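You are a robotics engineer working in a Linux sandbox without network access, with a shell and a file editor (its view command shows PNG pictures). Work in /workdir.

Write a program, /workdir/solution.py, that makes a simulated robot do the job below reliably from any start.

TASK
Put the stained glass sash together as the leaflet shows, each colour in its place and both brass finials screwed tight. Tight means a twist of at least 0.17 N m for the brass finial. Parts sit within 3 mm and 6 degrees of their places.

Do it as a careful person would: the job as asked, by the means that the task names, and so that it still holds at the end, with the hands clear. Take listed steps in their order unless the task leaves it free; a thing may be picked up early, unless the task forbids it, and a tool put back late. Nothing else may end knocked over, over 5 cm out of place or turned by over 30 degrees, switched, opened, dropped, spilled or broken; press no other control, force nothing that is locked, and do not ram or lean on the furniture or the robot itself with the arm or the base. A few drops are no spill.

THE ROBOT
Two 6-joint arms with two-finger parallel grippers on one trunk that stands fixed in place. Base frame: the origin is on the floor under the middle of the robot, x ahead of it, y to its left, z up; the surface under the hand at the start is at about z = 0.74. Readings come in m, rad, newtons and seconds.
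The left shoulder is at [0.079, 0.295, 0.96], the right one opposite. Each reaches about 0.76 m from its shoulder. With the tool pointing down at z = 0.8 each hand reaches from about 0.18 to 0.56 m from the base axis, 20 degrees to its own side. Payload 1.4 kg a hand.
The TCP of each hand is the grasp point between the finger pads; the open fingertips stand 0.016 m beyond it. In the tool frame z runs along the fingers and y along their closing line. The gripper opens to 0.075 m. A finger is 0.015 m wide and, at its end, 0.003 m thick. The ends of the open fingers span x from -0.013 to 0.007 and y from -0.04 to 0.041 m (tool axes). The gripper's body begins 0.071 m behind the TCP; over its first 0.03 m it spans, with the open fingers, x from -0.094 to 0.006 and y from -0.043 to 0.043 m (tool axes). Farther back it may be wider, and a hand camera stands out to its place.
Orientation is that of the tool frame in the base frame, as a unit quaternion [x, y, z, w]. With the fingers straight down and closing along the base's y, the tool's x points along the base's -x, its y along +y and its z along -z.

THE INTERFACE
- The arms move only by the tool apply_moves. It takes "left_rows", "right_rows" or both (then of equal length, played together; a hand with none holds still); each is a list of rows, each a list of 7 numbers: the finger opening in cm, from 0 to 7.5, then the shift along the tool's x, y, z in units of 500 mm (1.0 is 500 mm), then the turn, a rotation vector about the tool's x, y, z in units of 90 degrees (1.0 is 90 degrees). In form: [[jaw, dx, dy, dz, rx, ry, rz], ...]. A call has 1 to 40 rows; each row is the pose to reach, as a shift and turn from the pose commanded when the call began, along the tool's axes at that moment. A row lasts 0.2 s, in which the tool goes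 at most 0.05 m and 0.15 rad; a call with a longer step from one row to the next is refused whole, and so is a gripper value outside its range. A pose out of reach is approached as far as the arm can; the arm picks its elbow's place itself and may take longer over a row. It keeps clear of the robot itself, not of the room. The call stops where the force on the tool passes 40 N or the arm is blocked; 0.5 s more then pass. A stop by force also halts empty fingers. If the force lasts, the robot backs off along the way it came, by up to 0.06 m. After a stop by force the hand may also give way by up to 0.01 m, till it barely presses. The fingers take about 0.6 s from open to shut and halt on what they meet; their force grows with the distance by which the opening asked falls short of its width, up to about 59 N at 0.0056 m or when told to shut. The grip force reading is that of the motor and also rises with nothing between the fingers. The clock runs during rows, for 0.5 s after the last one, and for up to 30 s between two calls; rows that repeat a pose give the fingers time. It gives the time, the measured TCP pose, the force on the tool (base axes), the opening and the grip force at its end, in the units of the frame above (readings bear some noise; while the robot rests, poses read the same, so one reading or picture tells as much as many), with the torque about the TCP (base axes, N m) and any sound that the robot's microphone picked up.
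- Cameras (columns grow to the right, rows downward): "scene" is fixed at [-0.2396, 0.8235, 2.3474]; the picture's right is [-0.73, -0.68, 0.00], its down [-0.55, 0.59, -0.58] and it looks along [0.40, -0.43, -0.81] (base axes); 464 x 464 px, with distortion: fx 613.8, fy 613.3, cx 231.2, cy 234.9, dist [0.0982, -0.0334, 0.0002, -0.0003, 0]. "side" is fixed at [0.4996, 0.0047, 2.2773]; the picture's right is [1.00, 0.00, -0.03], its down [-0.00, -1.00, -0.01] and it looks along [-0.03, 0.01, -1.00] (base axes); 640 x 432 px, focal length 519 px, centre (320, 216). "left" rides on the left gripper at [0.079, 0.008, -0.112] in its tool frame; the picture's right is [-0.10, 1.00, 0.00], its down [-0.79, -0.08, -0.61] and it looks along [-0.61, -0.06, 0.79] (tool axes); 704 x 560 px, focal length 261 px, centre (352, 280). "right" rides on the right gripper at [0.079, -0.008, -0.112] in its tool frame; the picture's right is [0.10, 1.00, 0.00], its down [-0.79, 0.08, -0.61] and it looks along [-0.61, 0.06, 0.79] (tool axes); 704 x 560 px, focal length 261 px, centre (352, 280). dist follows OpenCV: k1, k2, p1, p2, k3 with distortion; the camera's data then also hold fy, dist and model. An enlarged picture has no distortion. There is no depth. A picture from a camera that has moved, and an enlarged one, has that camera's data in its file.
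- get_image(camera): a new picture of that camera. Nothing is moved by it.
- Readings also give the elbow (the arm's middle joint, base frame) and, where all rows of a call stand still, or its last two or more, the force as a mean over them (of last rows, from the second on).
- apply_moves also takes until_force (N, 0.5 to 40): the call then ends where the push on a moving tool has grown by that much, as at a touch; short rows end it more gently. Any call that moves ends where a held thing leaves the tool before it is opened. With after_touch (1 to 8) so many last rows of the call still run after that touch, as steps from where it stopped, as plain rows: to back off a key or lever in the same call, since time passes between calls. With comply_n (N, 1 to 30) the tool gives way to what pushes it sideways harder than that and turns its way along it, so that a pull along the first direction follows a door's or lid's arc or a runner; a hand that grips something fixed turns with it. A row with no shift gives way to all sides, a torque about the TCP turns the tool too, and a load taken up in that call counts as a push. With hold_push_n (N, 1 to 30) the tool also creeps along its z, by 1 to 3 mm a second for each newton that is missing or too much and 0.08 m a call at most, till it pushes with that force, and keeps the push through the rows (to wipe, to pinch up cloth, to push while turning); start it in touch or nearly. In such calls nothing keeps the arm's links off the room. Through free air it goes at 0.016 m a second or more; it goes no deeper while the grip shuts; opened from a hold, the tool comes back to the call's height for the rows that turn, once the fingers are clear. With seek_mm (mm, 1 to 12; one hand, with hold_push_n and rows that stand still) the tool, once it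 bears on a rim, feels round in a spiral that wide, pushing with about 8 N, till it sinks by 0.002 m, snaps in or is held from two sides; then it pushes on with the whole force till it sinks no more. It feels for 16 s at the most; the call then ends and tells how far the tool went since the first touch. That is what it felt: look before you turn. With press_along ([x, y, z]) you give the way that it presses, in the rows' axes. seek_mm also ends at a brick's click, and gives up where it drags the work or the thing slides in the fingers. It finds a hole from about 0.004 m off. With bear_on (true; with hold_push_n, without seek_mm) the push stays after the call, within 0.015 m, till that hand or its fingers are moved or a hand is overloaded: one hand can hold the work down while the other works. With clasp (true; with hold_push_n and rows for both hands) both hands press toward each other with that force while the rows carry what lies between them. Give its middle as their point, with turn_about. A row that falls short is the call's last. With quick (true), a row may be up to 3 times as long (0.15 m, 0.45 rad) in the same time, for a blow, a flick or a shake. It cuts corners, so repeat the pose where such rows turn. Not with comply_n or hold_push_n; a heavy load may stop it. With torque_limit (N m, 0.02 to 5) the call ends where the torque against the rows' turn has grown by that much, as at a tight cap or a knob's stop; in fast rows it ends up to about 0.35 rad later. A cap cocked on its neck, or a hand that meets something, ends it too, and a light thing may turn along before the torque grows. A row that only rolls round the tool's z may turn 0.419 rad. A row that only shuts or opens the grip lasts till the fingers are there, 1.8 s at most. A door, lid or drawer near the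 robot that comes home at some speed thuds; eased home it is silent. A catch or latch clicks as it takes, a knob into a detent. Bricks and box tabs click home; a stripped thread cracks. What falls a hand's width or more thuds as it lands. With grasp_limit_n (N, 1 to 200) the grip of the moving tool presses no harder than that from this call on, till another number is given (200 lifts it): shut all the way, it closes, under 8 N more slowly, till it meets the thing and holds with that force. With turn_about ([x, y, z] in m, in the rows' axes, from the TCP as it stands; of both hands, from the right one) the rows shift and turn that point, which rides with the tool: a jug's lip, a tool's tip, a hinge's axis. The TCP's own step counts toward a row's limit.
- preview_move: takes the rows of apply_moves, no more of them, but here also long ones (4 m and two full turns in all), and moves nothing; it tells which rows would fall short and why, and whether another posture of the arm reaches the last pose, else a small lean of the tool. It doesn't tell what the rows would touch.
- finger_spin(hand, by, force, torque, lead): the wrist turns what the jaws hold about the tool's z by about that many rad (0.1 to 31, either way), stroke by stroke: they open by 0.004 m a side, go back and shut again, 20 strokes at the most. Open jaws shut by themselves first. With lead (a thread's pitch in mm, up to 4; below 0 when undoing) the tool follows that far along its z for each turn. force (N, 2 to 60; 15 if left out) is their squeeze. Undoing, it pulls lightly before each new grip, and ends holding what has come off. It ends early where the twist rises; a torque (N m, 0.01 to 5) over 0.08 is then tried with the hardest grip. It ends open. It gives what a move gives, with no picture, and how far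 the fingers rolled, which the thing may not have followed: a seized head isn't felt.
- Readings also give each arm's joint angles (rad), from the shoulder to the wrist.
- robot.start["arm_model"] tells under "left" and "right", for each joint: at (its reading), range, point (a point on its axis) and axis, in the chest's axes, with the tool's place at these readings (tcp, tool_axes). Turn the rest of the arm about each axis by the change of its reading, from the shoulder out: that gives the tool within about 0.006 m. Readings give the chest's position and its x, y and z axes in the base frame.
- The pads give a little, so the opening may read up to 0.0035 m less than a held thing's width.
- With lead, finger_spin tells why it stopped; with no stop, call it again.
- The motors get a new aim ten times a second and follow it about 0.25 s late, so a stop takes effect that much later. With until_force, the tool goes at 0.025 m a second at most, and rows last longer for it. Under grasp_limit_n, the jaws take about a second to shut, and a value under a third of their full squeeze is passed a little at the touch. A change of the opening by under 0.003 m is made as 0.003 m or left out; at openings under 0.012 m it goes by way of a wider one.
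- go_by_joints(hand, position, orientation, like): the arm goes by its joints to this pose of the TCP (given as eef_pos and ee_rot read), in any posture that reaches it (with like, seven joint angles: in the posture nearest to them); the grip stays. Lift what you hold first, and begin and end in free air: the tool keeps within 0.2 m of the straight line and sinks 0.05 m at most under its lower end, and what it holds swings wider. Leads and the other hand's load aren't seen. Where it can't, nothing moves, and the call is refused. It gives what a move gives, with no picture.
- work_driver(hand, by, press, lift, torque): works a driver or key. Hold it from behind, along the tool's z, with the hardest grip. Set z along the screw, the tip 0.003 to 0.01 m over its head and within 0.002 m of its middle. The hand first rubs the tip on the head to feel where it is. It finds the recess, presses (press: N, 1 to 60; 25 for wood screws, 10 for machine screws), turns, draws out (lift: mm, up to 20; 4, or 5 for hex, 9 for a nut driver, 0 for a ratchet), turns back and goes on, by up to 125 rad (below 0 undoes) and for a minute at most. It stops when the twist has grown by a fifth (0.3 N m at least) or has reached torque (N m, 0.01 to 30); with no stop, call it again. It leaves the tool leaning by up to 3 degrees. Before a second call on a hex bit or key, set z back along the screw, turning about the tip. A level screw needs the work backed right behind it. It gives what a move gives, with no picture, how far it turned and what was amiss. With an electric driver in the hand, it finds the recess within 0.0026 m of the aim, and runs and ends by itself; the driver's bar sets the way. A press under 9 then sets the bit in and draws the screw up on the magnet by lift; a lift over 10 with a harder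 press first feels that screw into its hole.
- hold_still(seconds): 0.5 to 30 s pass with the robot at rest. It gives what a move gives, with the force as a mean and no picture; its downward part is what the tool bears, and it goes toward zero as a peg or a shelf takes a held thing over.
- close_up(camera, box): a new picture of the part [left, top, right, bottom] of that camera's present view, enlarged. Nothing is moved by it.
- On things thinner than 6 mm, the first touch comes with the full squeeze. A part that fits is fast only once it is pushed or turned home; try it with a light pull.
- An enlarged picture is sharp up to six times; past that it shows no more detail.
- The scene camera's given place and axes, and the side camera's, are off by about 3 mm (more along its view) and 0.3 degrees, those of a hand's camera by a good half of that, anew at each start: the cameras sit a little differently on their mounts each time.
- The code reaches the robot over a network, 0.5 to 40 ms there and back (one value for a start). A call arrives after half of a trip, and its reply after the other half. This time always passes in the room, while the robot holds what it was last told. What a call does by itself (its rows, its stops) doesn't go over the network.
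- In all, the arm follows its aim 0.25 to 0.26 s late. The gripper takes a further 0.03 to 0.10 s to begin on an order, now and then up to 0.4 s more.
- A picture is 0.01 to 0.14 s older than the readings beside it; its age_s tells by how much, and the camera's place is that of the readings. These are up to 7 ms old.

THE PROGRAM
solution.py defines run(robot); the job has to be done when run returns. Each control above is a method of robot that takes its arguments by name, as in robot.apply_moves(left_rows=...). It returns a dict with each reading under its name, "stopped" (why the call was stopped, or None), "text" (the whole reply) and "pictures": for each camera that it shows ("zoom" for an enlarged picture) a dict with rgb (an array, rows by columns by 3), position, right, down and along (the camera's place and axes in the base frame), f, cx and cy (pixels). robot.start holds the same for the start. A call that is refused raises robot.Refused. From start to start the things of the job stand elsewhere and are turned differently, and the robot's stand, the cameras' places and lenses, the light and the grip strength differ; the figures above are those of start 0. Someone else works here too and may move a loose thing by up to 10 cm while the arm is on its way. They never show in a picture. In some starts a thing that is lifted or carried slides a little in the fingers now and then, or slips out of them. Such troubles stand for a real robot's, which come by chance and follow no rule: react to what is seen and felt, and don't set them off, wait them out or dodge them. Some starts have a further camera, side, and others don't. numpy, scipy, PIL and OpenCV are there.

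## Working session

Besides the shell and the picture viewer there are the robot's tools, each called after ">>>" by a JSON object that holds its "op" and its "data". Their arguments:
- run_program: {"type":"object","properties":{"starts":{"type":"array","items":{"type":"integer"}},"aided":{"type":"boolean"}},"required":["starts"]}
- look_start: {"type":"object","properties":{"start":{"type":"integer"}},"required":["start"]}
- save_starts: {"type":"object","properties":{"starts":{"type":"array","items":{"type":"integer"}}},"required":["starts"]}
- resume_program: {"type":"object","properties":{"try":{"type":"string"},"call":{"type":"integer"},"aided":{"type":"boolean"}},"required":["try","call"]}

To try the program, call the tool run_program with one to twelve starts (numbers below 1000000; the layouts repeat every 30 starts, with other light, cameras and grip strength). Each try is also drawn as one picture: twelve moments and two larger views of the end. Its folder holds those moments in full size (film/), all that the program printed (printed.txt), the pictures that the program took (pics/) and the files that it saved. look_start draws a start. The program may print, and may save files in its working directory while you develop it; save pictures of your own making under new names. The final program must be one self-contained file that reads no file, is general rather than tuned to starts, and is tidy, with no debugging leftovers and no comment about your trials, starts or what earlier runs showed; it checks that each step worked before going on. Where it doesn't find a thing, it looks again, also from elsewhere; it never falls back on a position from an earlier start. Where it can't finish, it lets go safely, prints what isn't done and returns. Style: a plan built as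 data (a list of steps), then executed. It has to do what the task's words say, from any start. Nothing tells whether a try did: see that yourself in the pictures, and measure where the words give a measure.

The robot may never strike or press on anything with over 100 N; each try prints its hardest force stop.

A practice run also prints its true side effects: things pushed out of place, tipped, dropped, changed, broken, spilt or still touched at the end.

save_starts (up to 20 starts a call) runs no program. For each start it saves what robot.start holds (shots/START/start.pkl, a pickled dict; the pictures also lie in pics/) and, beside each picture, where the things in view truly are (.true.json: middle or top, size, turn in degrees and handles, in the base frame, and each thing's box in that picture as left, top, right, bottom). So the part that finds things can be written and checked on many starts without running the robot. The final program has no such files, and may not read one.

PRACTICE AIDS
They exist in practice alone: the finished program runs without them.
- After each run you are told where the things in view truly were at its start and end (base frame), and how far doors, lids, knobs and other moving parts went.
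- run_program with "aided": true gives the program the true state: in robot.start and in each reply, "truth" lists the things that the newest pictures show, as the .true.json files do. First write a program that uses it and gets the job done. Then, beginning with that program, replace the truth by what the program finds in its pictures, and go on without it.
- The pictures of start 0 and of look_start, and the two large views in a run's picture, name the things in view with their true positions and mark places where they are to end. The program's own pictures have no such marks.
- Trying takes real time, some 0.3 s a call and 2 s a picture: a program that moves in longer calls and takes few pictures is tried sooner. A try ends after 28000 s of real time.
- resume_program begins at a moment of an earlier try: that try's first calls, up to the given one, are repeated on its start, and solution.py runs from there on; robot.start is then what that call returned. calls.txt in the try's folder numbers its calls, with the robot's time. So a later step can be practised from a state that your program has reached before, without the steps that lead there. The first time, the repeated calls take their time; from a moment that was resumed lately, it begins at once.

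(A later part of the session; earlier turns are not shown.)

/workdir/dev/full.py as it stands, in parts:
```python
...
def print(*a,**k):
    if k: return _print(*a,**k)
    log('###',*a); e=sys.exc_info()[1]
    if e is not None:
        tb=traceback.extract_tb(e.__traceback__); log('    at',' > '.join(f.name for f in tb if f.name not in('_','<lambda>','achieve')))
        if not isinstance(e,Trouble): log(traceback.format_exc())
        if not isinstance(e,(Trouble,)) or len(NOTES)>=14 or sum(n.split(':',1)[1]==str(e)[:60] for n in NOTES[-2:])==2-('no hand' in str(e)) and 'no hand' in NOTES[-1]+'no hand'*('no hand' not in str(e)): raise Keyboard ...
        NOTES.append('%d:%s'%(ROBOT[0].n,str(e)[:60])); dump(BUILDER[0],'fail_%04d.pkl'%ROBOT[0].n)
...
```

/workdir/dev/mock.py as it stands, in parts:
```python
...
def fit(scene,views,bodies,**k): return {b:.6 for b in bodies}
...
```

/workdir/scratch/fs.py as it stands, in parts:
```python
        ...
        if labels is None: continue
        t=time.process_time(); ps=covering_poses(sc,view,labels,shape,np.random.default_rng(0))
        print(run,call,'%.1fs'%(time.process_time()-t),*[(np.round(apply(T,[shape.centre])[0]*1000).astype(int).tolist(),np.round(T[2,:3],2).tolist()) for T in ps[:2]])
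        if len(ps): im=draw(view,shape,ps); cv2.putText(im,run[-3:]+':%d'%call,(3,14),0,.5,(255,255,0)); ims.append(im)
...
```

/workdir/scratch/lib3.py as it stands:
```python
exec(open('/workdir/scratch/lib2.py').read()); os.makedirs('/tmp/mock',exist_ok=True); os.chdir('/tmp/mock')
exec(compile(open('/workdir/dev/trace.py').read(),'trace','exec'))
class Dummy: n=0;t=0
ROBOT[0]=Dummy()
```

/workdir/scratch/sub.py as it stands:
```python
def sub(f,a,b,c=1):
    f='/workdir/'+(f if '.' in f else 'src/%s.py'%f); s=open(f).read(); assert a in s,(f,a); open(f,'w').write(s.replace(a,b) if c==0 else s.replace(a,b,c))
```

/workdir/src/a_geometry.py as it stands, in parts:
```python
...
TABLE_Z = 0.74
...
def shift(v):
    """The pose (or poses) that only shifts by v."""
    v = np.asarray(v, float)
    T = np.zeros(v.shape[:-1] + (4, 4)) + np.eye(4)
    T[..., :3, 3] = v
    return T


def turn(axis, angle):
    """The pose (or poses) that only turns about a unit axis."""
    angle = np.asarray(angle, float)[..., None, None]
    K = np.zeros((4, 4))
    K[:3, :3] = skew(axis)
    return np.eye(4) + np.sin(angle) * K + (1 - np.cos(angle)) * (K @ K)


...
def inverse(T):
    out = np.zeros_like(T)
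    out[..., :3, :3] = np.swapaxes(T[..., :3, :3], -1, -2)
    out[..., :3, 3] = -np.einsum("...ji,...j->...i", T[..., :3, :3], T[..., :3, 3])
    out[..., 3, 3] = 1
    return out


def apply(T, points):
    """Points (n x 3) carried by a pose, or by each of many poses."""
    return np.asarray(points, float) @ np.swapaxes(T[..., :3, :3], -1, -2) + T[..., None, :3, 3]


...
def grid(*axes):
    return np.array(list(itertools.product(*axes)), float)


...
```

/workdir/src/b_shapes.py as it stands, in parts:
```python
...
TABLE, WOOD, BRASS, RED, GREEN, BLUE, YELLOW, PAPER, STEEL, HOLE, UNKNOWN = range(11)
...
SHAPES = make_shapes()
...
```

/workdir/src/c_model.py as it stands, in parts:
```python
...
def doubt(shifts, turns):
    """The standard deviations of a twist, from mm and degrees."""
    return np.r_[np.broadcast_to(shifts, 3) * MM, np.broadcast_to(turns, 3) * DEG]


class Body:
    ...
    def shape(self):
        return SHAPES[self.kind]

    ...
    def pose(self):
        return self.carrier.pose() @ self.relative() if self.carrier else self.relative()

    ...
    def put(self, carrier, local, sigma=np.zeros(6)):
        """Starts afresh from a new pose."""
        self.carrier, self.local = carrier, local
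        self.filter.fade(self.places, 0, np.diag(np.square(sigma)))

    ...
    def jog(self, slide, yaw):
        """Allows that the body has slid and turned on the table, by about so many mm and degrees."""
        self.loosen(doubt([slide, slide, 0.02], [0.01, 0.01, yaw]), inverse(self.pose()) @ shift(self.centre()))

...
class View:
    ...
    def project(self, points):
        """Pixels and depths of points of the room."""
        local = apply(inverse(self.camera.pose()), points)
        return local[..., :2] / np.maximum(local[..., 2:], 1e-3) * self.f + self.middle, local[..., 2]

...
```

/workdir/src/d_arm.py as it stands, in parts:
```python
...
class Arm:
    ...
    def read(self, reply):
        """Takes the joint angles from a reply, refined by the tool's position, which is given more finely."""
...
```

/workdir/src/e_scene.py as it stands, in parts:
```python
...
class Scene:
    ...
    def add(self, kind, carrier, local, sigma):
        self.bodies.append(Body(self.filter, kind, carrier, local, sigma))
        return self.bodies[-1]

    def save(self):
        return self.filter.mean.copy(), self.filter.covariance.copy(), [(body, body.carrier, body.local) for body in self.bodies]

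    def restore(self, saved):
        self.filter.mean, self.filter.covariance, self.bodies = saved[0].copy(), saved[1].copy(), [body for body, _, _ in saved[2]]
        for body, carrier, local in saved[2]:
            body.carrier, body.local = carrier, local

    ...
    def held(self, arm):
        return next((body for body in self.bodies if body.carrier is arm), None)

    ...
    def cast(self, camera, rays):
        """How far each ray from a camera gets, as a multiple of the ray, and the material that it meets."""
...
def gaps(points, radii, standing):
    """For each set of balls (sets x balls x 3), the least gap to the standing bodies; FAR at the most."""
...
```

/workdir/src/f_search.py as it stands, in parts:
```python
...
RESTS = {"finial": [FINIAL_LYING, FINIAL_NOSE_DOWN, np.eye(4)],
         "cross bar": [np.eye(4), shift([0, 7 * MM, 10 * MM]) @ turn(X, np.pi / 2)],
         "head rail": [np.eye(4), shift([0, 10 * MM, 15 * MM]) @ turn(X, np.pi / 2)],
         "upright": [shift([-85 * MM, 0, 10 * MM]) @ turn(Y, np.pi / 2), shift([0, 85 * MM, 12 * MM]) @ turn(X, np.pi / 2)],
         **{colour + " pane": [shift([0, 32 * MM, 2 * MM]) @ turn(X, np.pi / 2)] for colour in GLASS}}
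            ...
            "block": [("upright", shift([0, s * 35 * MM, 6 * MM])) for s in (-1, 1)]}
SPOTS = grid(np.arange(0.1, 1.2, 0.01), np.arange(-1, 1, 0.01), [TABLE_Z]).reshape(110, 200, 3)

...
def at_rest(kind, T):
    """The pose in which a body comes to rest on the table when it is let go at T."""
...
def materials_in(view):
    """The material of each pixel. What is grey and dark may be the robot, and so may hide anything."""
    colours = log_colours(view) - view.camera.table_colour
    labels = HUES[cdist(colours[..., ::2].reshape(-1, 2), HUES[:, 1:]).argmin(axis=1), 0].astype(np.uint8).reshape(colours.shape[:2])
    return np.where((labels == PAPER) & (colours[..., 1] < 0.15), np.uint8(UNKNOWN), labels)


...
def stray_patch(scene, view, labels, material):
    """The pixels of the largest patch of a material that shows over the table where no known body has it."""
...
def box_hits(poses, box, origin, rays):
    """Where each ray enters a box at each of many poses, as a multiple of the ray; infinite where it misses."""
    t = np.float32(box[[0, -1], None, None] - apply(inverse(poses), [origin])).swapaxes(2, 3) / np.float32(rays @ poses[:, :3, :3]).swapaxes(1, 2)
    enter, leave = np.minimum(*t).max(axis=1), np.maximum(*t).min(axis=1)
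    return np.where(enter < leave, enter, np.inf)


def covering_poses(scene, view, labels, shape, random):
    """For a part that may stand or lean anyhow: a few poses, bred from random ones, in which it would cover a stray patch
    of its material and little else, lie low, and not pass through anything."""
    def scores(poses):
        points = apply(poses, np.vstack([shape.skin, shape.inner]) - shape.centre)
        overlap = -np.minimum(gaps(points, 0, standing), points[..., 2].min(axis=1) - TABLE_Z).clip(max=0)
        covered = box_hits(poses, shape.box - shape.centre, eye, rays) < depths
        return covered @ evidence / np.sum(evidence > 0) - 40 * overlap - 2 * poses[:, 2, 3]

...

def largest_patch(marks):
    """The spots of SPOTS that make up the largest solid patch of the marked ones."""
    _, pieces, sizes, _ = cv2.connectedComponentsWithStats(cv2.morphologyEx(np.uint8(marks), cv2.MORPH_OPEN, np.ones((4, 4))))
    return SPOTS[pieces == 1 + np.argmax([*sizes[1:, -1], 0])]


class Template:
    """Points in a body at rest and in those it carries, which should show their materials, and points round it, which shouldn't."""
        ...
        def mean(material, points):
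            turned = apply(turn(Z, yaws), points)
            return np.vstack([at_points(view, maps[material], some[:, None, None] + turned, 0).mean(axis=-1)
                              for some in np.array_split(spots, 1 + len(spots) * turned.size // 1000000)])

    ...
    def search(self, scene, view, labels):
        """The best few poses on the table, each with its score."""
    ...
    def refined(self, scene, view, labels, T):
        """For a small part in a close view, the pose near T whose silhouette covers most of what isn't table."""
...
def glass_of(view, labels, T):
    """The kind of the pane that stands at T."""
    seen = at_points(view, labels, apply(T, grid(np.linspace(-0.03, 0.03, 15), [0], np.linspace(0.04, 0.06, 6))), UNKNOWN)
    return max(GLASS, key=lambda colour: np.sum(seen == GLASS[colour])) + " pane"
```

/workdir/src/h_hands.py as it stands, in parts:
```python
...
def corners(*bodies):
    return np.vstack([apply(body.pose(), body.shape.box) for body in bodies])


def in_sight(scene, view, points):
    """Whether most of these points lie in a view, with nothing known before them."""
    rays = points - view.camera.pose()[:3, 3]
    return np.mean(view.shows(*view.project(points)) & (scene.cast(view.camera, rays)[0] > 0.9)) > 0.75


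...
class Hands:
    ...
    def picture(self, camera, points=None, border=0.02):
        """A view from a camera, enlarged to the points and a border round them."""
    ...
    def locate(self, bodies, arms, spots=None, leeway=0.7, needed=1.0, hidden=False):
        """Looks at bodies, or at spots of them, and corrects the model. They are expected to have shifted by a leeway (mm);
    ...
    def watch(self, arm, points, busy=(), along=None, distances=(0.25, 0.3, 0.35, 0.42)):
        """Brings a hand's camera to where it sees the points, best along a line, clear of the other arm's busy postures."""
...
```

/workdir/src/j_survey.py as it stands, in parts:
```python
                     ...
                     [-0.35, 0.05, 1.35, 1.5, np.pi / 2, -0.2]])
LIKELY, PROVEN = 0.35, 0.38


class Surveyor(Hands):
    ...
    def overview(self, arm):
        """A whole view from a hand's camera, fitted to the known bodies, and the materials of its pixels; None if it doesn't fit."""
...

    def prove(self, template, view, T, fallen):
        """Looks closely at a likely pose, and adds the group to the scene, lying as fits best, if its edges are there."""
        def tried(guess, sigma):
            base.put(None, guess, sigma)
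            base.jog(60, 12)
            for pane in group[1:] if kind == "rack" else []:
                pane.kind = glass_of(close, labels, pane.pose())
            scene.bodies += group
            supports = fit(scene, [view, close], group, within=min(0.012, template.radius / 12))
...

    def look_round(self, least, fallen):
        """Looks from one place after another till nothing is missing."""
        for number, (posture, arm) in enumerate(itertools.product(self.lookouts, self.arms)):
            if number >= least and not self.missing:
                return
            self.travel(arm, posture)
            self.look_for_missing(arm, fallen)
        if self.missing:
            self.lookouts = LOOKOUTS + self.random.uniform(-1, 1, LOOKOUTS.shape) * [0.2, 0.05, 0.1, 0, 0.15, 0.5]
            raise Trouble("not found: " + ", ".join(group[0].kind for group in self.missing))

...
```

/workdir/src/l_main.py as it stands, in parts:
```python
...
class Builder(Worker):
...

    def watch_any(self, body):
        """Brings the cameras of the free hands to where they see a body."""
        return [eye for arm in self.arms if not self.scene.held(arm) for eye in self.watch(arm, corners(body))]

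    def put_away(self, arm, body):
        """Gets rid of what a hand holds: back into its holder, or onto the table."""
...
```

View /tmp/m.png

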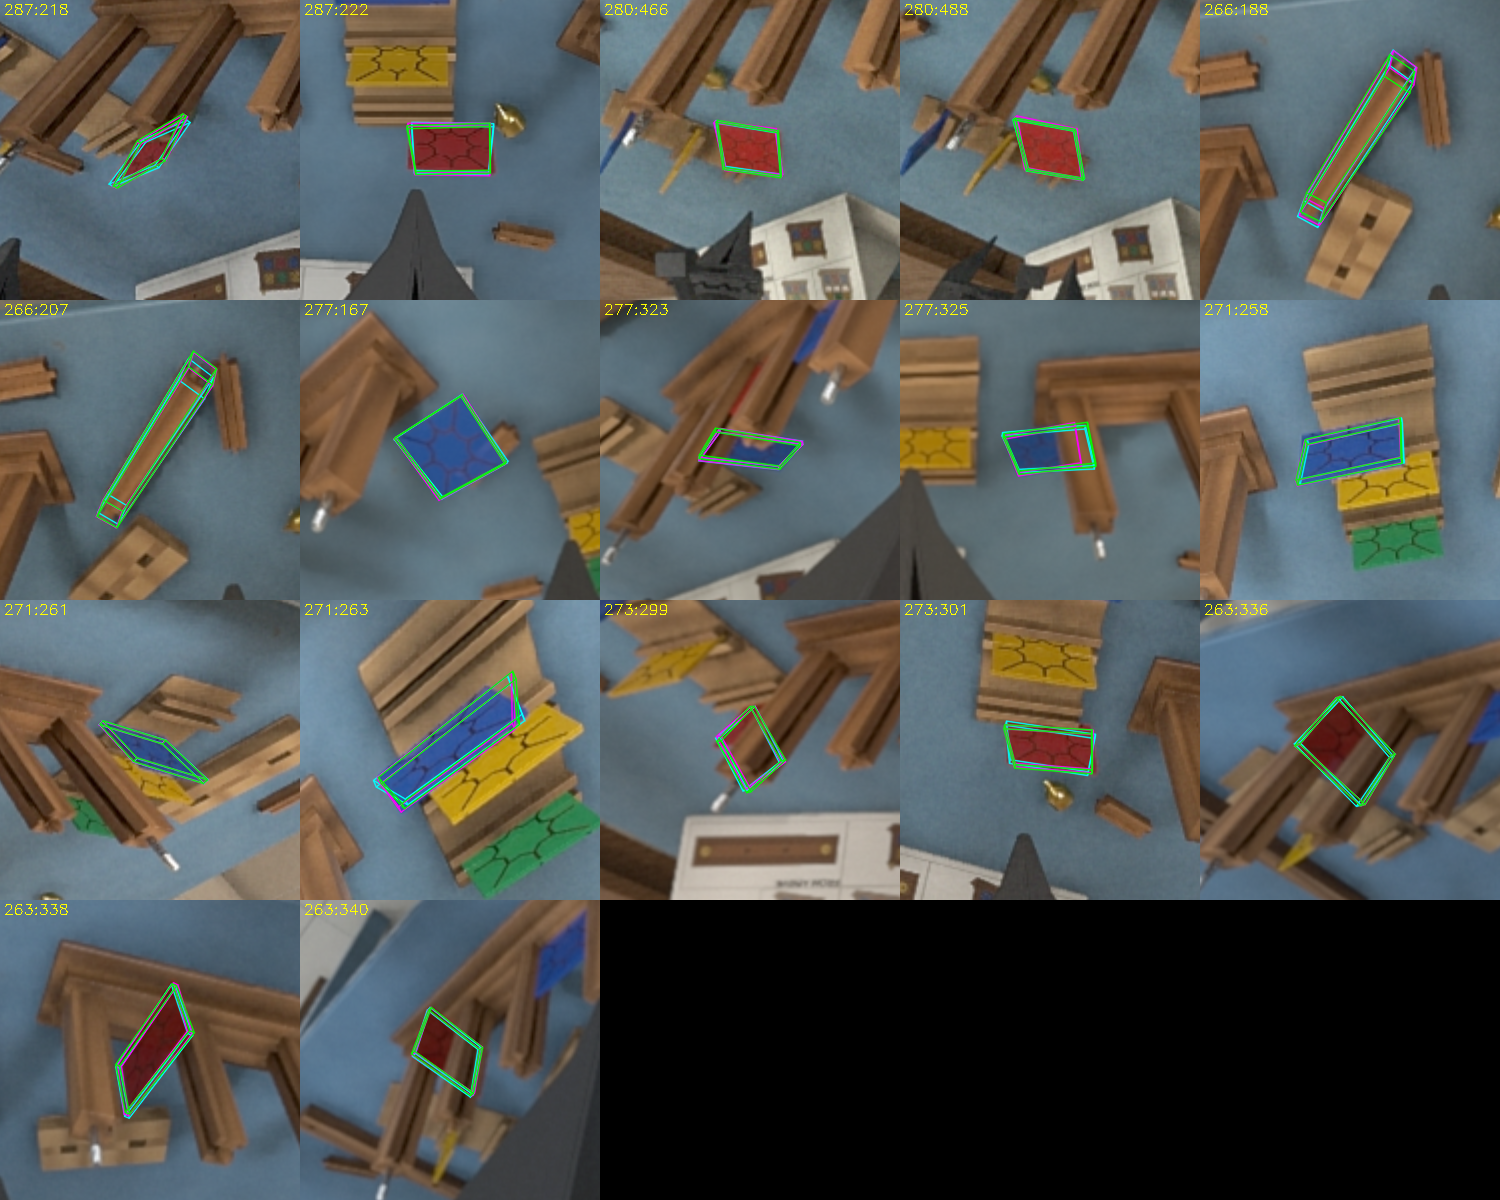

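```bash
cd /workdir; export OMP_NUM_THREADS=1; cat scratch/sub.py; grep -h "prove" runs/03[234]*/log.txt | grep -v False | grep "\[.*\].*\[.*\].*\[" | head -40 | cut -c1-200; cat src/d_arm.py | sed -n 1,224p
```

```text
def sub(f,a,b,c=1):
    f='/workdir/'+(f if '.' in f else 'src/%s.py'%f); s=open(f).read(); assert a in s,(f,a); open(f,'w').write(s.replace(a,b) if c==0 else s.replace(a,b,c))
[90 200s w691]   prove finial True [ 52. -11.] 57 57 57 57 30 26 13 [ 521.49 -124.03  752.5 ] [-1.  0. -0.]
[91 170s w550]   prove finial True [57. 40.] 48 46 49 48 9 21 13 [576.4  405.15 752.5 ] [-1.  0.  0.]
[275 512s w1180]   prove cross bar True [60. -2.] 66 25 [602.04 -20.07 747.  ] [0. 0. 1.]
[143 281s w704]   prove frame True [32.  0.] 65 [324.35   7.08 837.5 ] [0. 0. 1.]
[484 882s w1953]   prove cross bar True [ 67. -25.] 0 0 0 12 0 4 26 12 2 49 6 8 [ 649.94 -243.57  754.83] [-0.14  0.99  0.01]
[409 721s w1594]   prove cross bar True [30. 23.] 63 36 [296.42 225.16 747.  ] [-0.  0.  1.]
[500 817s w1707]   prove head rail True [ 34. -51.] 73 [ 336.95 -515.31  750.  ] [ 0. -0.  1.]
[86 191s w637]   prove finial True [ 58. -19.] 58 58 59 58 53 23 22 [ 586.43 -193.42  752.5 ] [-1. -0. -0.]
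[308 528s w1137]   prove cross bar True [ 38. -27.] 66 24 [ 379.63 -265.89  747.  ] [0. 0. 1.]
[94 181s w544]   prove head rail True [28. -4.] 67 [272.05 -30.97 750.  ] [0. 0. 1.]
[340 528s w1121]   prove cross bar True [ 61. -21.] 61 19 [ 611.88 -206.48  747.  ] [-0. -0.  1.]
[87 149s w473]   prove head rail True [47.  4.] 48 [467.46  44.89 755.  ] [-0.  1. -0.]
[255 495s w1118]   prove finial True [27. -6.] 51 51 50 51 38 22 10 [272.48 -73.79 752.5 ] [-1.  0. -0.]
[42 103s w428]   prove cross bar True [45. -1.] 53 20 [450.86  -4.25 747.  ] [-0.  0.  1.]
[48 109s w419]   prove cross bar True [35.  0.] 62 18 [351.93   1.28 747.  ] [-0.  0.  1.]
[175 336s w757]   prove cross bar True [71. -6.] 34 60 [699.64 -57.61 750.  ] [-0.  1.  0.]
[169 305s w654]   prove frame True [41.  9.] 63 [419.13  81.88 837.5 ] [ 0. -0.  1.]
[145 290s w688]   prove upright True [39. 32.] 58 31 [390.2  321.94 750.  ] [-1. -0.  0.]
[56 105s w339]   prove cross bar True [67. 26.] 65 33 [672.03 255.23 747.  ] [ 0. -0.  1.]
[189 318s w701]   prove upright True [36. 20.] 24 17 29 22 48 47 29 24 21 17 18 14 [365.41 192.73 746.19] [-0.99 -0.13 -0.04]
[208 376s w805]   prove block True [49. 15.] 68 [493.4  138.96 751.35] [ 0. -0.  1.]
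[309 516s w1069]   prove red pane True [45. -2.] 65 [436.19 -13.04 742.  ] [-0.  1.  0.]
[486 759s w1444]   prove cross bar True [ 44. -31.] 63 25 [ 442.07 -309.76  747.  ] [-0. -0.  1.]
[124 228s w624]   prove head rail True [38.  7.] 70 [372.62  79.67 750.  ] [ 0. -0.  1.]
[143 279s w695]   prove upright True [35. 18.] 15 15 11 24 18 14 12 61 61 57 52 62 [340.67 188.36 757.31] [-0.92  0.38 -0.06]
[214 405s w886]   prove cross bar True [23. 36.] 42 23 34 31 41 21 39 29 22 30 10 22 [229.05 363.49 747.  ] [-0. -0.  1.]
[168 286s w717]   prove blue pane True [39. 15.] 14 68 66 68 68 70 13 68 68 68 [383.65 147.53 735.74] [ 0.07  0.98 -0.16]
[328 552s w1198]   prove blue pane True [ 47. -12.] 12 46 20 62 29 63 63 63 63 62 [ 453.12 -127.86  749.74] [0.31 0.95 0.07]
[214 378s w936]   prove frame True [59.  1.] 39 [586.01   2.56 837.5 ] [-0. -0.  1.]
[469 778s w1527]   prove red pane True [ 55. -30.] 23 25 56 46 17 28 12 45 7 20 [ 554.58 -305.96  744.21] [-0.15  0.96  0.23]
[489 833s w1593]   prove red pane True [ 59. -37.] 30 11 16 44 10 20 30 71 10 74 [ 565.73 -337.45  758.69] [-0.04  0.99 -0.11]
[223 381s w893]   prove red pane True [ 46. -21.] 11 44 45 44 31 45 45 44 43 44 [ 455.94 -216.93  743.64] [0.01 0.98 0.19]


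# ---------------------------------------------------------------------------------------------------------------------
# An arm. Its true pose differs from the readings by the joints' offsets, sag and play, by a twist of the whole that the joints
# take up, and by a twist of the tool; the filter learns them all. Its joints trail their aim by their friction, which each
# move allows for.

FRICTION = np.array([3.5, 11, 8, 6.5, 7.5, 7]) / 1000
MOST_LAG = np.array([16, 30, 22, 20, 18, 17]) / 1000
SMALLEST_STEP = np.array([0.4, 4, 3, 3, 4, 4]) / 1000
PLAY = np.array([2.9, 0, 0, 0, 0.9, 0.8]) / 1000
SAG = np.array([0, 0.6, 0.9, 10, 22, 10]) / 1000
USUAL_ERRORS = np.r_[[0, 0.008, 0, 0, 0, 0], SAG, PLAY, [0, 0, 0.8 * MM, 0, -1 * DEG, 0], np.zeros(6)]
ARM_DOUBT = np.r_[[0.01, 0.008, 0.01, 0.04, 0.03, 0.04], SAG * [0, 0.5, 0.6, 0.2, 0.2, 0.4], PLAY * 0.3, doubt(1, [0.15, 0.45, 0.1]), doubt(2.5, 0.3)]
DRIFT_DOUBT = doubt(1.2, 0.3)
ERROR_PACE = 0.012
JOINT_MARGIN = np.array([0.05, 0.05, 0.25, 0.03, 0.3, 0.05])
STIFFNESS = np.array([80, 80, 80, 40, 12, 12])
OPEN = 0.075


class Stopped(Trouble):
    """A move ended before its time."""


def strides(hand, path):
    """The length of each step of a path of joint angles, with a turn of 3 rad counting as a metre."""
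    tools = chain(hand, path)[:, 6]
    steps = inverse(tools[:-1]) @ tools[1:]
    turns = np.maximum(Rotation.from_matrix(steps[:, :3, :3]).magnitude(), np.abs(np.diff(path, axis=0)).max(axis=1))
    return np.maximum(np.linalg.norm(steps[:, :3, 3], axis=1), turns / 3) + 1e-9


def error_twists(hand, q, slack, masses):
    """The twist that each of an arm's errors gives its tool."""
    links = chain(hand, q)
    joints = joint_twists(hand, links)
    return np.hstack([joints, joints * gravity_load(hand, links, masses), -joints * slack, np.eye(6), adjoint(links[6])])


def error_coupling(hand):
    """Pointing down in the middle of its range, a hand is where it reads: the arm as a whole is shifted by what its errors add there."""
    middle = np.array([0.4, 0.3 * SIDE[hand], 0.9])
    shifts = (adjoint(shift(-middle)) @ error_twists(hand, joints_for(hand, shift(middle) @ turn(Y, np.pi)), 0, ARM_MASSES))[:3]
    coupling, others = np.eye(len(ARM_DOUBT)), np.r_[:18, 21:24]
    coupling[18:21, others] = -shifts[:, others]
    return coupling


class Arm:
    def __init__(self, robot, filter_, hand):
        self.robot, self.filter, self.hand, self.other, self.remembered, self.burden = robot, filter_, hand, None, {}, []
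        self.places, self.drift, self.coupling = filter_.extend(ARM_DOUBT), filter_.extend(DRIFT_DOUBT), error_coupling(hand)
        self.q, self.slack = np.delete(robot.start[hand + "_joint angles"], 2), np.zeros(6)
        self.read(robot.start)
        self.aim, self.jaw, self.lags, self.astray = self.q, OPEN, np.array([-FRICTION, FRICTION]), True
        self.camera = Camera(filter_, hand, self, robot.start["pictures"][hand], doubt(1.3, 0.2))

    def __str__(self):
        return self.hand + " hand"

    def read(self, reply):
        """Takes the joint angles from a reply, refined by the tool's position, which is given more finely."""
        q = np.delete(reply[self.hand + "_joint angles"], 2)
        links = chain(self.hand, q)
        J = (adjoint(shift(-links[6, :3, 3])) @ joint_twists(self.hand, links))[:3]
        q += J.T @ np.linalg.solve(J @ J.T + 0.02 * np.eye(3), reply[self.hand + "_eef_pos"] - links[6, :3, 3])
        keep = np.exp(-np.linalg.norm(q - self.q) / 0.4)
        self.filter.fade(self.drift, keep, (1 - keep ** 2) * np.diag(DRIFT_DOUBT ** 2))
        self.slack = np.clip(self.slack + (q - self.q) / np.maximum(PLAY, 1e-6), -1, 1)
        self.q, self.width, self.reply = q, reply[self.hand + "_grip_width"], reply

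    def call(self, control, **arguments):
        """Calls a control of the robot and reads both arms, as the idle one creeps, too."""
        try:
            reply = getattr(self.robot, control)(**arguments)
        except self.robot.Refused as refusal:
            raise Trouble(f"a move of the {self} was refused: {refusal}") from refusal
        self.read(reply)
        self.other.read(reply)
        return reply

    def errors(self):
        """The joints' offsets, sag and play, and the twists of the whole arm and of the tool."""
        *errors, tool = np.split(self.coupling @ (USUAL_ERRORS + self.filter.mean[self.places]), 5)
        return *errors, tool + self.filter.mean[self.drift]

    def deflection(self, q):
        """What has to be added to read joint angles. It grows steeply as the elbow gets straight."""
        (offset, sag, play, whole, _), links = self.errors(), chain(self.hand, q)
        taken_up = np.linalg.solve(joint_twists(self.hand, links), np.broadcast_to(whole, q.shape)[..., None])[..., 0]
        return offset + sag * gravity_load(self.hand, links, ARM_MASSES + self.burden) - play * self.slack + taken_up

    def links(self, q):
        links = chain(self.hand, q + self.deflection(q))
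        links[..., 6, :, :] = links[..., 6, :, :] @ as_pose(self.errors()[-1])
        return links

    def present(self):
        """The true poses of the links as the arm stands."""
        key = self.q.tobytes() + self.filter.mean[self.places.start:self.drift.stop].tobytes()
        if key not in self.remembered:
            self.remembered = {key: self.links(self.q)}
        return self.remembered[key]

    def pose(self):
        return self.present()[6]

    def jacobian(self):
        """It is taken at the read angles, so that a second look from the same place seems to tell nothing new."""
        J, twists = np.zeros((6, len(self.filter.mean))), error_twists(self.hand, self.q, self.slack, ARM_MASSES + self.burden)
        J[:, self.places], J[:, self.drift] = twists @ self.coupling, twists[:, -6:]
        return J

    def mistrust(self):
        """Allows that the arm's errors are somewhat other than learnt so far."""
        self.filter.fade(self.places, 1, np.diag(np.square(0.25 * ARM_DOUBT)))
        self.filter.fade(self.drift, 1, np.diag(np.square(3 * DRIFT_DOUBT)))

    def solve(self, T, margin=1.0):
        """The read joint angles at which the tool truly is at T; NaN where the arm can't get there."""
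        (offset, _, _, whole, tool), wanted = self.errors(), T.reshape(-1, 4, 4)
        q, aims, rest = np.full((len(wanted), 6), np.nan), wanted, np.arange(len(wanted))
        for _ in range(5):
            guess = joints_for(self.hand, inverse(as_pose(whole)) @ aims @ inverse(as_pose(tool))) - offset
            near = np.all((guess > JOINT_LOW - 0.03) & (guess < JOINT_HIGH + 0.03), axis=1)
            rest, guess, reached = rest[near], guess[near], self.links(guess[near])[:, 6]
            done = np.linalg.norm((reached - wanted[rest]) * [0.1, 0.1, 0.1, 1], axis=(1, 2)) < 0.3 * MM
            q[rest[done]] = guess[done]
            rest, aims = rest[~done], (wanted[rest] @ inverse(reached) @ aims[near])[~done]
            if not len(rest):
                break
        inside = np.all((q > JOINT_LOW + margin * JOINT_MARGIN) & (q < JOINT_HIGH - margin * JOINT_MARGIN), axis=1)
        return np.where(inside[:, None], q, np.nan).reshape(T.shape[:-2] + (6,))

    def balls(self, q=None, which=COARSE):
        """The balls that make up the arm as it stands, or in another posture."""
        hand, links = hand_balls(self.width)[which], self.present() if q is None else self.links(q)
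        return np.vstack([np.column_stack([apply(links[6], hand[:, :3]), hand[:, 3]]), np.column_stack(arm_balls(links))])

    def send(self, aims, **options):
        """Moves the aim through these joint angles, a row for each."""
        starts = np.vstack([self.aim, aims[:-1]])
        counts = np.ceil(strides(self.hand, np.vstack([self.aim, aims])) / (0.14 if options.get("quick") else 0.047)).astype(int)
        aims = np.vstack([np.linspace(start, aim, count + 1)[1:] for start, aim, count in zip(starts, aims, counts)])
        for part in np.array_split(aims, (len(aims) + 39) // 40):
            steps = inverse(chain(self.hand, self.aim)[6]) @ chain(self.hand, part)[:, 6]
            rows = [[100 * self.jaw, *(as_twist(step) / np.repeat([0.5, np.pi / 2], 3)).tolist()] for step in steps]
            self.call("apply_moves", **{self.hand + "_rows": rows}, **options)
            self.aim = part[-1]
            if self.reply["stopped"] or "out of reach" in self.reply["text"]:
                self.aim, self.astray = self.q, True
                raise Stopped(f"the {self} was stopped: {self.reply['stopped'] or 'out of reach'}")

    def resume(self):
        """After a stop the aim isn't known exactly; a move by the joints, in free air, sets it anew."""
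        T = chain(self.hand, self.q)[6]
        aim = self.q
        with contextlib.suppress(Trouble):
            self.call("go_by_joints", hand=self.hand, position=T[:3, 3].tolist(), like=np.insert(self.q, 2, 0).tolist(),
                      orientation=Rotation.from_matrix(T[:3, :3]).as_quat().tolist())
            self.aim, self.astray = aim, False

    def follow(self, path, pace, learn=True, **options):
        """Goes along a path of joint angles from where the arm is, by about pace a row at the most. It goes slower where
        the deflection changes much, as that follows only slowly."""
        path = np.vstack([self.q, path])
        changes = np.abs(np.diff(self.deflection(path), axis=0)).max(axis=1)
        effort = np.r_[0, np.cumsum(np.maximum(strides(self.hand, path) / pace, changes / ERROR_PACE))]
        count = int(np.ceil(effort[-1])) + 2 * (effort[-1] > 2)
        speeds = np.minimum(1, np.minimum(np.arange(count) + 1, count - np.arange(count)) / 2.5)
        stations = np.column_stack([np.interp(np.cumsum(speeds) / speeds.sum() * effort[-1], effort, joint) for joint in path.T])
        droop = gravity_load(self.hand, chain(self.hand, stations), self.burden) / STIFFNESS
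        start, lag, aims = self.q, self.aim - self.q + droop[0], stations - droop
        for aim, step in zip(aims, np.diff(stations, axis=0, prepend=[start])):
            lag = np.clip(lag + 8 * step, *self.lags)
            aim += lag
        self.send(np.clip(aims, JOINT_LOW + 0.005, JOINT_HIGH - 0.005), **options)
        if learn:
            way = stations[-1] - stations[max(0, count - 4)] if count > 3 else stations[-1] - start
            asked = np.array([way < -SMALLEST_STEP, way > SMALLEST_STEP])
            lags = self.lags + asked * 0.4 * np.clip(self.aim - self.q + droop[-1] - self.lags, -FRICTION, FRICTION)
            lags = np.clip(lags, -MOST_LAG, MOST_LAG)
            self.lags = lags.mean(axis=0) + np.outer([-1, 1], np.maximum((lags[1] - lags[0]) / 2, 0.5 * FRICTION))

    def trace(self, tools, pace, learn=True, **options):
        """Goes through poses of the tool."""
        path = self.solve(tools, margin=0.2)
        if np.isnan(path[-1]).any():
            raise Trouble(f"the {self} can't reach that far")
        self.follow(path[~np.isnan(path).any(axis=1)], pace, learn, **options)

    def glide(self, T, pace=0.012, learn=True):
        """Goes in a straight line."""
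        self.trace(between(self.pose(), T, 12), pace, learn)

    def steer(self, T, point=(0, 0, 0), yaw_weight=0.04, pace=0.004, learn=True):
        """Takes a short step to T. Joints that would have too little to do stay; the others keep the point over its place."""
        here, there = apply(self.pose(), [point])[0], apply(T, [point])[0]
        weights = np.array([1, 1, 0.15, 0.04, 0.04, yaw_weight])
        error = weights * np.r_[there - here, as_twist(T @ inverse(self.pose()))[3:]]
        twists = np.array([as_twist(moved) / 1e-4 for moved in self.links(self.q + 1e-4 * np.eye(6))[:, 6] @ inverse(self.pose())])
        J = weights[:, None] * (adjoint(shift(-here)) @ twists.T)
        free = np.ones(6, bool)
        for _ in range(3):
            step = np.linalg.solve((J * free).T @ (J * free) + 1e-5 * np.eye(6), (J * free).T @ error)
            free &= (np.abs(step) > SMALLEST_STEP) & (self.q + step > JOINT_LOW + FRICTION) & (self.q + step < JOINT_HIGH - FRICTION)
        if free.any():
            self.follow([self.q + free * (step + PLAY * (np.sign(step) - self.slack))], pace, learn)

    def press(self, force, point):
        """Pushes with a force at a point of the tool, for a moment, and lets the tool go where it is pushed."""
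        at = apply(self.pose(), [point])[0]
        torques = (adjoint(shift(-at)) @ joint_twists(self.hand, self.present()))[:3].T @ force
        rest = self.q - gravity_load(self.hand, self.present(), self.burden) / STIFFNESS + self.lags.mean(axis=0)
        self.send(rest + np.outer([0.5, 1, 1], torques / STIFFNESS))

    def miss(self, T, point=(0, 0, 0)):
        """The way that a point of the tool still has to go."""
        return apply(T, [point])[0] - apply(self.pose(), [point])[0]

    def grip(self, opening, force=200):
        self.jaw = min(opening, OPEN)
        self.send(self.aim[None], grasp_limit_n=force)
```

```bash
cd /workdir; export OMP_NUM_THREADS=1; cat > /tmp/ed.py <<'EOF'
exec(open('/workdir/scratch/sub.py').read())
s=open('/workdir/src/f_search.py').read()
a=s.index('def covering_poses'); b=s.index('def largest_patch')
s=s[:a]+'''def sighting(scene, view, labels, material, pixels):
    """Rays in and round some pixels of a view: how far each gets, and how much it speaks for an unknown part in its way."""
    border = 0.3 * np.ptp(pixels, axis=0).max() + 10
    pixels = grid(*np.linspace(*np.clip([pixels.min(axis=0) - border, pixels.max(axis=0) + border], 0, view.size - 1), 44).T)
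    rays, seen = view.rays(pixels), labels[tuple(np.rint(pixels).astype(int).T[::-1])]
    depths, known = scene.cast(view.camera, rays)
    evidence = np.select([seen == UNKNOWN, seen == material], [0.0, known != material], -1.0)
    return Sighting(view.camera.pose()[:3, 3], rays, depths, evidence / max(np.sum(evidence > 0), 40))


def covering_pose(scene, sightings, shape, random):
    """For a part that may stand or lean anyhow: the pose, bred from random ones, that best bears out these sightings, lies low
    and doesn't pass through anything; and its score, 1 at best."""
    def scores(poses):
        points = apply(poses, np.vstack([shape.skin, shape.inner]) - shape.centre)
        overlap = -np.minimum(gaps(points, 0, standing), points[..., 2].min(axis=1) - TABLE_Z).clip(max=0)
        covered = [(box_hits(poses, shape.box - shape.centre, seen.eye, seen.rays) < seen.depths) @ seen.evidence for seen in sightings]
        return np.mean(covered, axis=0) - 30 * overlap - 1.5 * (poses[:, 2, 3] - TABLE_Z)

    standing, (eye, rays, _, evidence) = scene.poses(), sightings[0]
    sights = random.choice(rays[evidence == evidence.max()], (2, 3000)).mean(axis=0)
    poses = shift(eye + sights * (TABLE_Z + random.uniform(0, 0.07, (3000, 1)) - eye[2]) / sights[:, 2:])
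    poses[:, :3, :3] = Rotation.from_quat(random.normal(size=(3000, 4))).as_matrix()
    for spread in np.geomspace(0.012, 0.001, 14):
        poses = poses[np.argsort(-scores(poses))]
        marks = np.column_stack([poses[:, :3, 3], shape.radius * np.abs(poses[:, :3, :3]).reshape(-1, 9)])
        best = poses[np.sort(np.unique(np.round(marks / (0.008 + spread)), axis=0, return_index=True)[1])[:40]]
        poses, noise = np.tile(best, (12, 1, 1)), spread * random.normal(size=(2, 12 * len(best), 3)) * random.uniform(size=(12 * len(best), 1))
        poses[len(best):, :3, 3] += noise[0, len(best):]
        poses[len(best):, :3, :3] = Rotation.from_rotvec(1.5 * noise[1, len(best):] / shape.radius).as_matrix() @ poses[len(best):, :3, :3]
    return best[0] @ shift(-shape.centre), scores(best[:1])[0]


def look_alikes(kind, T):
    """The poses that fill about the same box as T and can be told apart by their edges; of equal ones, the one right way up."""
    centre, flips = shift(SHAPES[kind].centre), np.array([np.eye(4), *[turn(axis, np.pi) for axis in (X, Y, Z)]])
    if kind == "upright":
        return [T @ centre @ flip @ roll @ inverse(centre) for flip in flips[:2] for roll in turn(Z, [0, np.pi / 2])]
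    return [max(T @ centre @ flips @ inverse(centre), key=lambda T: T[2, 1] + T[2, 2])]


'''+s[b:]
s=s.replace('''SPOTS = grid(''','''Sighting = namedtuple("Sighting", "eye rays depths evidence")
SPOTS = grid(''',1)
open('/workdir/src/f_search.py','w').write(s)

s=open('/workdir/src/j_survey.py').read()
a=s.index('    def prove('); b=s.index('    def look_round')
s=s[:a]+'''    def adopt(self, group, views, guesses, needed):
        """Adds a group to the scene if, from one of the guesses (a pose and its doubt), enough of its edges are found."""
        scene, base, before, results = self.scene, group[0], self.scene.save(), []
        for guess in guesses:
            base.put(None, *guess)
            base.jog(60, 12)
            for pane in group[1:] if base.kind == "rack" else []:
                pane.kind = glass_of(views[-1], materials_in(views[-1]), pane.pose())
            scene.bodies += group
            supports = fit(scene, views, group, within=min(0.012, base.shape.radius / 12))
            results.append((min(supports.get(base, 0), np.mean([supports.get(body, 0) for body in group])), scene.save()))
            scene.restore(before)
        share, after = max(results, key=lambda result: result[0])
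        if share > needed:
            scene.restore(after)
            self.missing.remove(group)
        return share > needed

    def prove(self, template, view, T, fallen):
        """Looks closely whether a group rests at a likely pose. A fallen part has to fit better, as it may lean a little instead."""
        scene, group, kind = self.scene, template.group, template.group[0].kind
        if not in_sight(scene, view, apply(T, np.vstack([points for _, points in template.inner]))):
            return False
        close = self.picture(view.camera, apply(T, template.corners))
        if template.radius < 0.05:
            labels, rests = materials_in(close), RESTS[kind] if fallen else [template.rest]
            guesses = [Template(group, rest).refined(scene, close, labels, T) @ rest for rest in rests]
        else:
            guesses = T @ turn(Z, [0, np.pi][:1 + (kind == "upright")]) @ template.rest
        guesses = [(at_rest(kind, guess), doubt(0, 0)) for guess in guesses]
        proven = self.adopt(group, [view, close], guesses, PROVEN + 0.12 * (fallen and kind in BOXES))
        if proven and kind == "finial":
            with contextlib.suppress(Lost):
                self.locate(group, [view.camera.carrier])
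        return proven

    def hunt(self, group, view, labels):
        """For a part that may stand or lean anyhow: where a stray patch could be it, both cameras look there. Tells whether they did."""
        scene, (part,), patch = self.scene, group, stray_patch(self.scene, view, labels, group[0].shape.material)
        if len(patch) < 100:
            return False
        sightings = [sighting(scene, view, labels, part.shape.material, patch)]
        T, score = covering_pose(scene, sightings, part.shape, self.random)
        if score < LIKELY:
            return False
        part.put(None, T)
        scene.bodies.append(part)
        try:
            eyes = self.watch_any(part)
        finally:
            scene.bodies.remove(part)
        overviews = [(view, labels) for view, labels in map(self.overview, eyes) if labels is not None]
        sightings += [sighting(scene, view, labels, part.shape.material, view.project(corners(part))[0]) for view, labels in overviews]
        T, score = covering_pose(scene, sightings, part.shape, self.random)
        if overviews and score > LIKELY:
            views = [self.picture(view.camera, apply(T, part.shape.box)) for view, _ in overviews]
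            self.adopt(group, views, [(guess, doubt(4, 5)) for guess in look_alikes(part.kind, T)], PROVEN)
        return True

    def look_for_missing(self, arm, fallen):
        """Searches a hand's view for what is missing; what has fallen may lie in any way."""
        view, labels = self.overview(arm)
        if labels is None:
            return
        absent = set()
        for group in list(self.missing):
            kind = group[0].kind
            for rest in RESTS.get(kind, [np.eye(4)])[:None if fallen else 1] if kind not in absent else []:
                template = Template(group, rest)
                found = template.search(self.scene, view, labels) if template.radius > 0.05 or self.scene.bodies else []
                if any(score > LIKELY and self.prove(template, view, T, fallen) for score, T in found):
                    break
            else:
                absent.add(kind)
        for group in self.missing if fallen else []:
            if group[0].kind in BOXES and self.hunt(group, view, labels):
                break

'''+s[b:]
s=s.replace('''LIKELY, PROVEN = 0.35, 0.38
''','''LIKELY, PROVEN = 0.35, 0.38
BOXES = set(RESTS) - {"finial"}
''')
open('/workdir/src/j_survey.py','w').write(s)
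sub('l_main','''    def watch_any(self, body):
        """Brings the cameras of the free hands to where they see a body."""
        return [eye for arm in self.arms if not self.scene.held(arm) for eye in self.watch(arm, corners(body))]

''','')
open('/workdir/src/h_hands.py','a').write('''
    def watch_any(self, body):
        """Brings the cameras of the free hands to where they see a body."""
        return [eye for arm in self.arms if not self.scene.held(arm) for eye in self.watch(arm, corners(body))]
''')
EOF
python /tmp/ed.py; cat scratch/lib2.py | head -20; cat dev/mock.py | head -120
```

```text
import glob
for f in sorted(glob.glob('/workdir/src/[a-y]_*.py'))+['/workdir/dev/devlib.py']: exec(compile(open(f).read(),f,'exec'))
class Stub:
    def __init__(s,n): s.start=pickle.load(open(f'/workdir/shots/{n}/start.pkl','rb'))
def things(n): return [t for f in glob.glob(f'/workdir/shots/{n}/pics/*.true.json') for t in json.load(open(f))['things']]
class Mock:
    class Refused(Exception): pass
    def __init__(s,n):
        s.start=pickle.load(open(f'/workdir/shots/{n}/start.pkl','rb')); s.start['truth']=things(n)
        s.q={h:np.delete(s.start[h+'_joint angles'],2) for h in SIDE}; s.w={h:.075 for h in SIDE}; s.calls=0; s.rows=0; s.pics=0; s.width_of=lambda h:0.02
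    def reply(s,**k):
        s.calls+=1; r=dict(stopped=None,text='',t=0,**k)
        for h in SIDE:
            r[h+'_joint angles']=np.insert(s.q[h],2,0).tolist(); r[h+'_eef_pos']=chain(h,s.q[h])[6,:3,3].tolist(); r[h+'_grip_width']=s.w[h]
            r[h+'_gripper_force']=0; r[h+'_mean force']=r[h+'_wrist_force']=r[h+'_wrist_torque']=[0,0,0]
        return r
    def apply_moves(s,left_rows=None,right_rows=None,**k):
        for h,rows in (('left',left_rows),('right',right_rows)):
            if rows is None: continue
            assert 1<=len(rows)<=40; T0=chain(h,s.q[h])[6]; P=T0; s.rows+=len(rows)
            for r in rows:
                assert 0<=r[0]<=7.5
                T=T0@as_pose(np.array(r[1:])*np.repeat([.5,np.pi/2],3)); d=as_twist(inverse(P)@T); P=T
                d=d/(3 if k.get("quick") else 1); assert np.linalg.norm(d[:3])<=.05 and (np.linalg.norm(d[3:])<=.15 or np.linalg.norm(d[3:5])<1e-3 and abs(d[5])<.419),d
            s.q[h]=joints_for(h,T); assert not np.isnan(s.q[h]).any(); s.w[h]=r[0]/100 if r[0]>0 else s.width_of(h)
        return s.reply()
    def go_by_joints(s,hand,position,orientation,like): s.q[hand]=joints_for(hand,pose(position,Rotation.from_quat(orientation))); return s.reply()
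    def hold_still(s,seconds): return s.reply()
    def finger_spin(s,**k): r=s.reply(); r['stopped']='tight'; return r
    def get_image(s,camera): s.pics+=1; return s.reply(pictures={camera:s.start['pictures'][camera]})
    def close_up(s,camera,box): s.pics+=1; return s.reply(pictures={'zoom':s.start['pictures'][camera]})
def fit(scene,views,bodies,**k): return {b:.6 for b in bodies}
def overlay(*a,**k): pass
FRICTION*=1e-3
def bore_evidence(*a): return 0.0
```

```bash
cd /workdir; export OMP_NUM_THREADS=1; grep -n "distances\|watch(" src/*.py | cut -c1-170; python - <<'EOF'
s=open('scratch/fs.py').read()
s=s.replace("    ov={","    ss=[]; T=None\n    ov={")
s=s.replace("""t=time.process_time(); ps=covering_poses(sc,view,labels,shape,np.random.default_rng(0))""","""t=time.process_time(); px=stray_patch(sc,view,labels,shape.material) if T is None else view.project(apply(T,shape.box))[0]
        if T is None and len(px)<100: continue
        ss.append(sighting(sc,view,labels,shape.material,px)); T,score=covering_pose(sc,ss,shape,np.random.default_rng(0)); ps=look_alikes(W.missing[0][0].kind,T)[:1]""")
s=s.replace("print(run,call,","print(run,call,'%.2f'%score,")
open('scratch/fs.py','w').write(s)
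EOF
time python scratch/fs.py 287:211:p:3 280:460:p:3 266:180:u:3 277:160:p:2 277:316:p:3 271:251:p:3 273:292:p:3 263:329:p:3 2>&1 | tail -60
```

```text
src/h_hands.py:149:    def watch(self, arm, points, busy=(), along=None, distances=(0.25, 0.3, 0.35, 0.42)):
src/h_hands.py:152:        heading, dip, distance, roll, aside = grid(np.arange(0, 360, 15) * DEG, np.array([15, 30, 45, 60, 80]) * DEG, distances,
src/h_hands.py:160:        costs[(unit(sights) @ unit(np.array([0, -0.45, 1])) < 0.93) | (sights[:, 2] < 0.8 * min(distances) - 0.03)] = np.inf
src/h_hands.py:179:        return [eye for arm in self.arms if not self.scene.held(arm) for eye in self.watch(arm, corners(body))]
src/k_work.py:216:        eyes = [arm] + self.watch(arm.other, np.vstack(fitting.spots()), busy, arm.pose()[:3, 1])
src/k_work.py:232:        self.locate([part], [arm] + self.watch(arm.other, corners(part), along=arm.pose()[:3, 1]), leeway=1.5)
src/k_work.py:263:        eyes = [arm] + self.watch(arm.other, fitting.spots()[0], arm.solve(fitting.seat() @ turns[::6], margin=0), arm.pose()[:3, 0])
034_start287 218 0.87 2.3s ([433, -225, 776], [0.08, 0.38, 0.92])
034_start287 222 0.89 3.7s ([429, -220, 778], [0.04, 0.02, 1.0])
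034_start280 466 0.94 2.1s ([561, -301, 757], [0.3, 0.95, 0.05])
034_start280 488 0.58 3.9s ([550, -310, 762], [0.27, 0.95, 0.18])
034_start266 188 0.92 3.0s ([355, 197, 773], [-0.96, -0.17, 0.23])
034_start266 207 0.80 4.6s ([360, 195, 764], [-0.98, -0.11, 0.19])
034_start277 167 0.95 2.7s ([369, 153, 759], [0.04, 0.96, 0.28])
034_start277 323 -0.17 4.3s ([363, 171, 791], [-0.9, 0.32, 0.3])
034_start277 323 0.89 2.5s ([446, -110, 765], [-0.24, 0.92, 0.3])
034_start277 325 0.89 4.2s ([448, -123, 757], [0.3, 0.95, 0.07])
034_start277 327 0.87 5.9s ([447, -123, 756], [0.32, 0.95, 0.07])
034_start271 258 0.88 2.3s ([340, 264, 781], [-0.07, 0.08, 0.99])
034_start271 261 0.87 4.0s ([341, 265, 780], [0.02, 0.07, 1.0])
034_start271 263 0.87 5.8s ([339, 264, 782], [0.03, 0.05, 1.0])
034_start273 299 0.81 2.4s ([411, -212, 786], [-0.91, 0.27, 0.32])
034_start273 301 0.81 4.1s ([409, -224, 781], [0.1, 0.09, 0.99])
034_start263 336 0.83 2.9s ([351, -132, 805], [0.98, 0.18, 0.06])
034_start263 338 0.83 4.4s ([358, -140, 800], [-0.05, 0.02, 1.0])
034_start263 340 0.79 6.2s ([357, -142, 799], [0.03, 0.03, 1.0])
real	1m22.838s
user	1m18.077s
sys	0m4.710s
```

```bash
cd /workdir; for r in 287 266; do echo == $r; tail -32 runs/034_start$r/log.txt | grep -v "^ \|^Trace\|^$" | cut -c1-210 | tail -24; done; ls runs/034_start287 runs/034_start287/film | head -70 | tr '\n' ' '
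```

```text
== 287
[254 462s w1482] site (37,1,90) bad 1 4s croR fraL
[254 462s w1488] site (34,2,90) bad 1 4s fraR
[254 462s w1494] site (33,1,80) bad 1 4s fraL
[254 462s w1498] site (34,-1,80) bad 1 4s fraL
[254 462s w1502] site (34,-3,90) bad 1 4s fraR
[254 462s w1502] ### Couldn't set in the red pane at 0 mm yet: no hand can bring a red pane to its seat.
[254 462s w1502]     at install > fetch
[254 462s w1502] Traceback (most recent call last):
<run_path>.Trouble: no hand can bring a red pane to its seat
During handling of the above exception, another exception occurred:
KeyboardInterrupt
[254 462s w1502] END 5 {'go_by_joints': [2, 2.79, 0], 'apply_moves': [158, 367.23, 1019], 'get_image': [17, 14.9, 0], 'close_up': [77, 88.98999999999998, 0]} cpu 455.677703946
== 266
[224 428s w1236] site (37,-0,90) bad 13 2s croR racL
[224 428s w1239] site (37,2,90) bad 13 2s croR racL
[224 428s w1242] site (37,-3,90) bad 13 1s racL
[224 428s w1247] site (34,-6,80) bad 1.01 3s finR fraR
[224 428s w1250] site (37,5,90) bad 13 2s croR racL
[224 428s w1250] ### Couldn't set in the upright at 43.7 mm yet: no hand can bring a upright to its seat.
[224 428s w1250]     at install > fetch
[224 428s w1250] Traceback (most recent call last):
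<run_path>.Trouble: no hand can bring a upright to its seat
During handling of the above exception, another exception occurred:
KeyboardInterrupt
[224 428s w1250] END 3 {'go_by_joints': [3, 2.16, 0], 'apply_moves': [143, 332.3899999999999, 910], 'get_image': [14, 11.540000000000001, 0], 'close_up': [64, 66.49999999999999, 0]} cpu 288.455887112
runs/034_start287: calls.txt fail_0211.pkl fail_0254.pkl film film.png loc_0216.pkl log.txt o0216_0.jpg o0216_1.jpg p0219.jpg p0220.jpg p0223.jpg pics printed.txt solution.py state_0000.pkl state_0044.pkl state_0103.pkl state_0135.pkl state_0168.pkl state_0201.pkl v0003.jpg v0020.jpg v0029.jpg v0033.jpg v0038.jpg v0040.jpg v0042.jpg v0044.jpg v0218.jpg v0222.jpg  runs/034_start287/film: 00_0s.png 01_20s.png 02_46s.png 03_65s.png 04_92s.png 05_119s.png 06_156s.png 07_204s.png 08_241s.png 09_290s.png 10_374s.png 11_463s.png 
```

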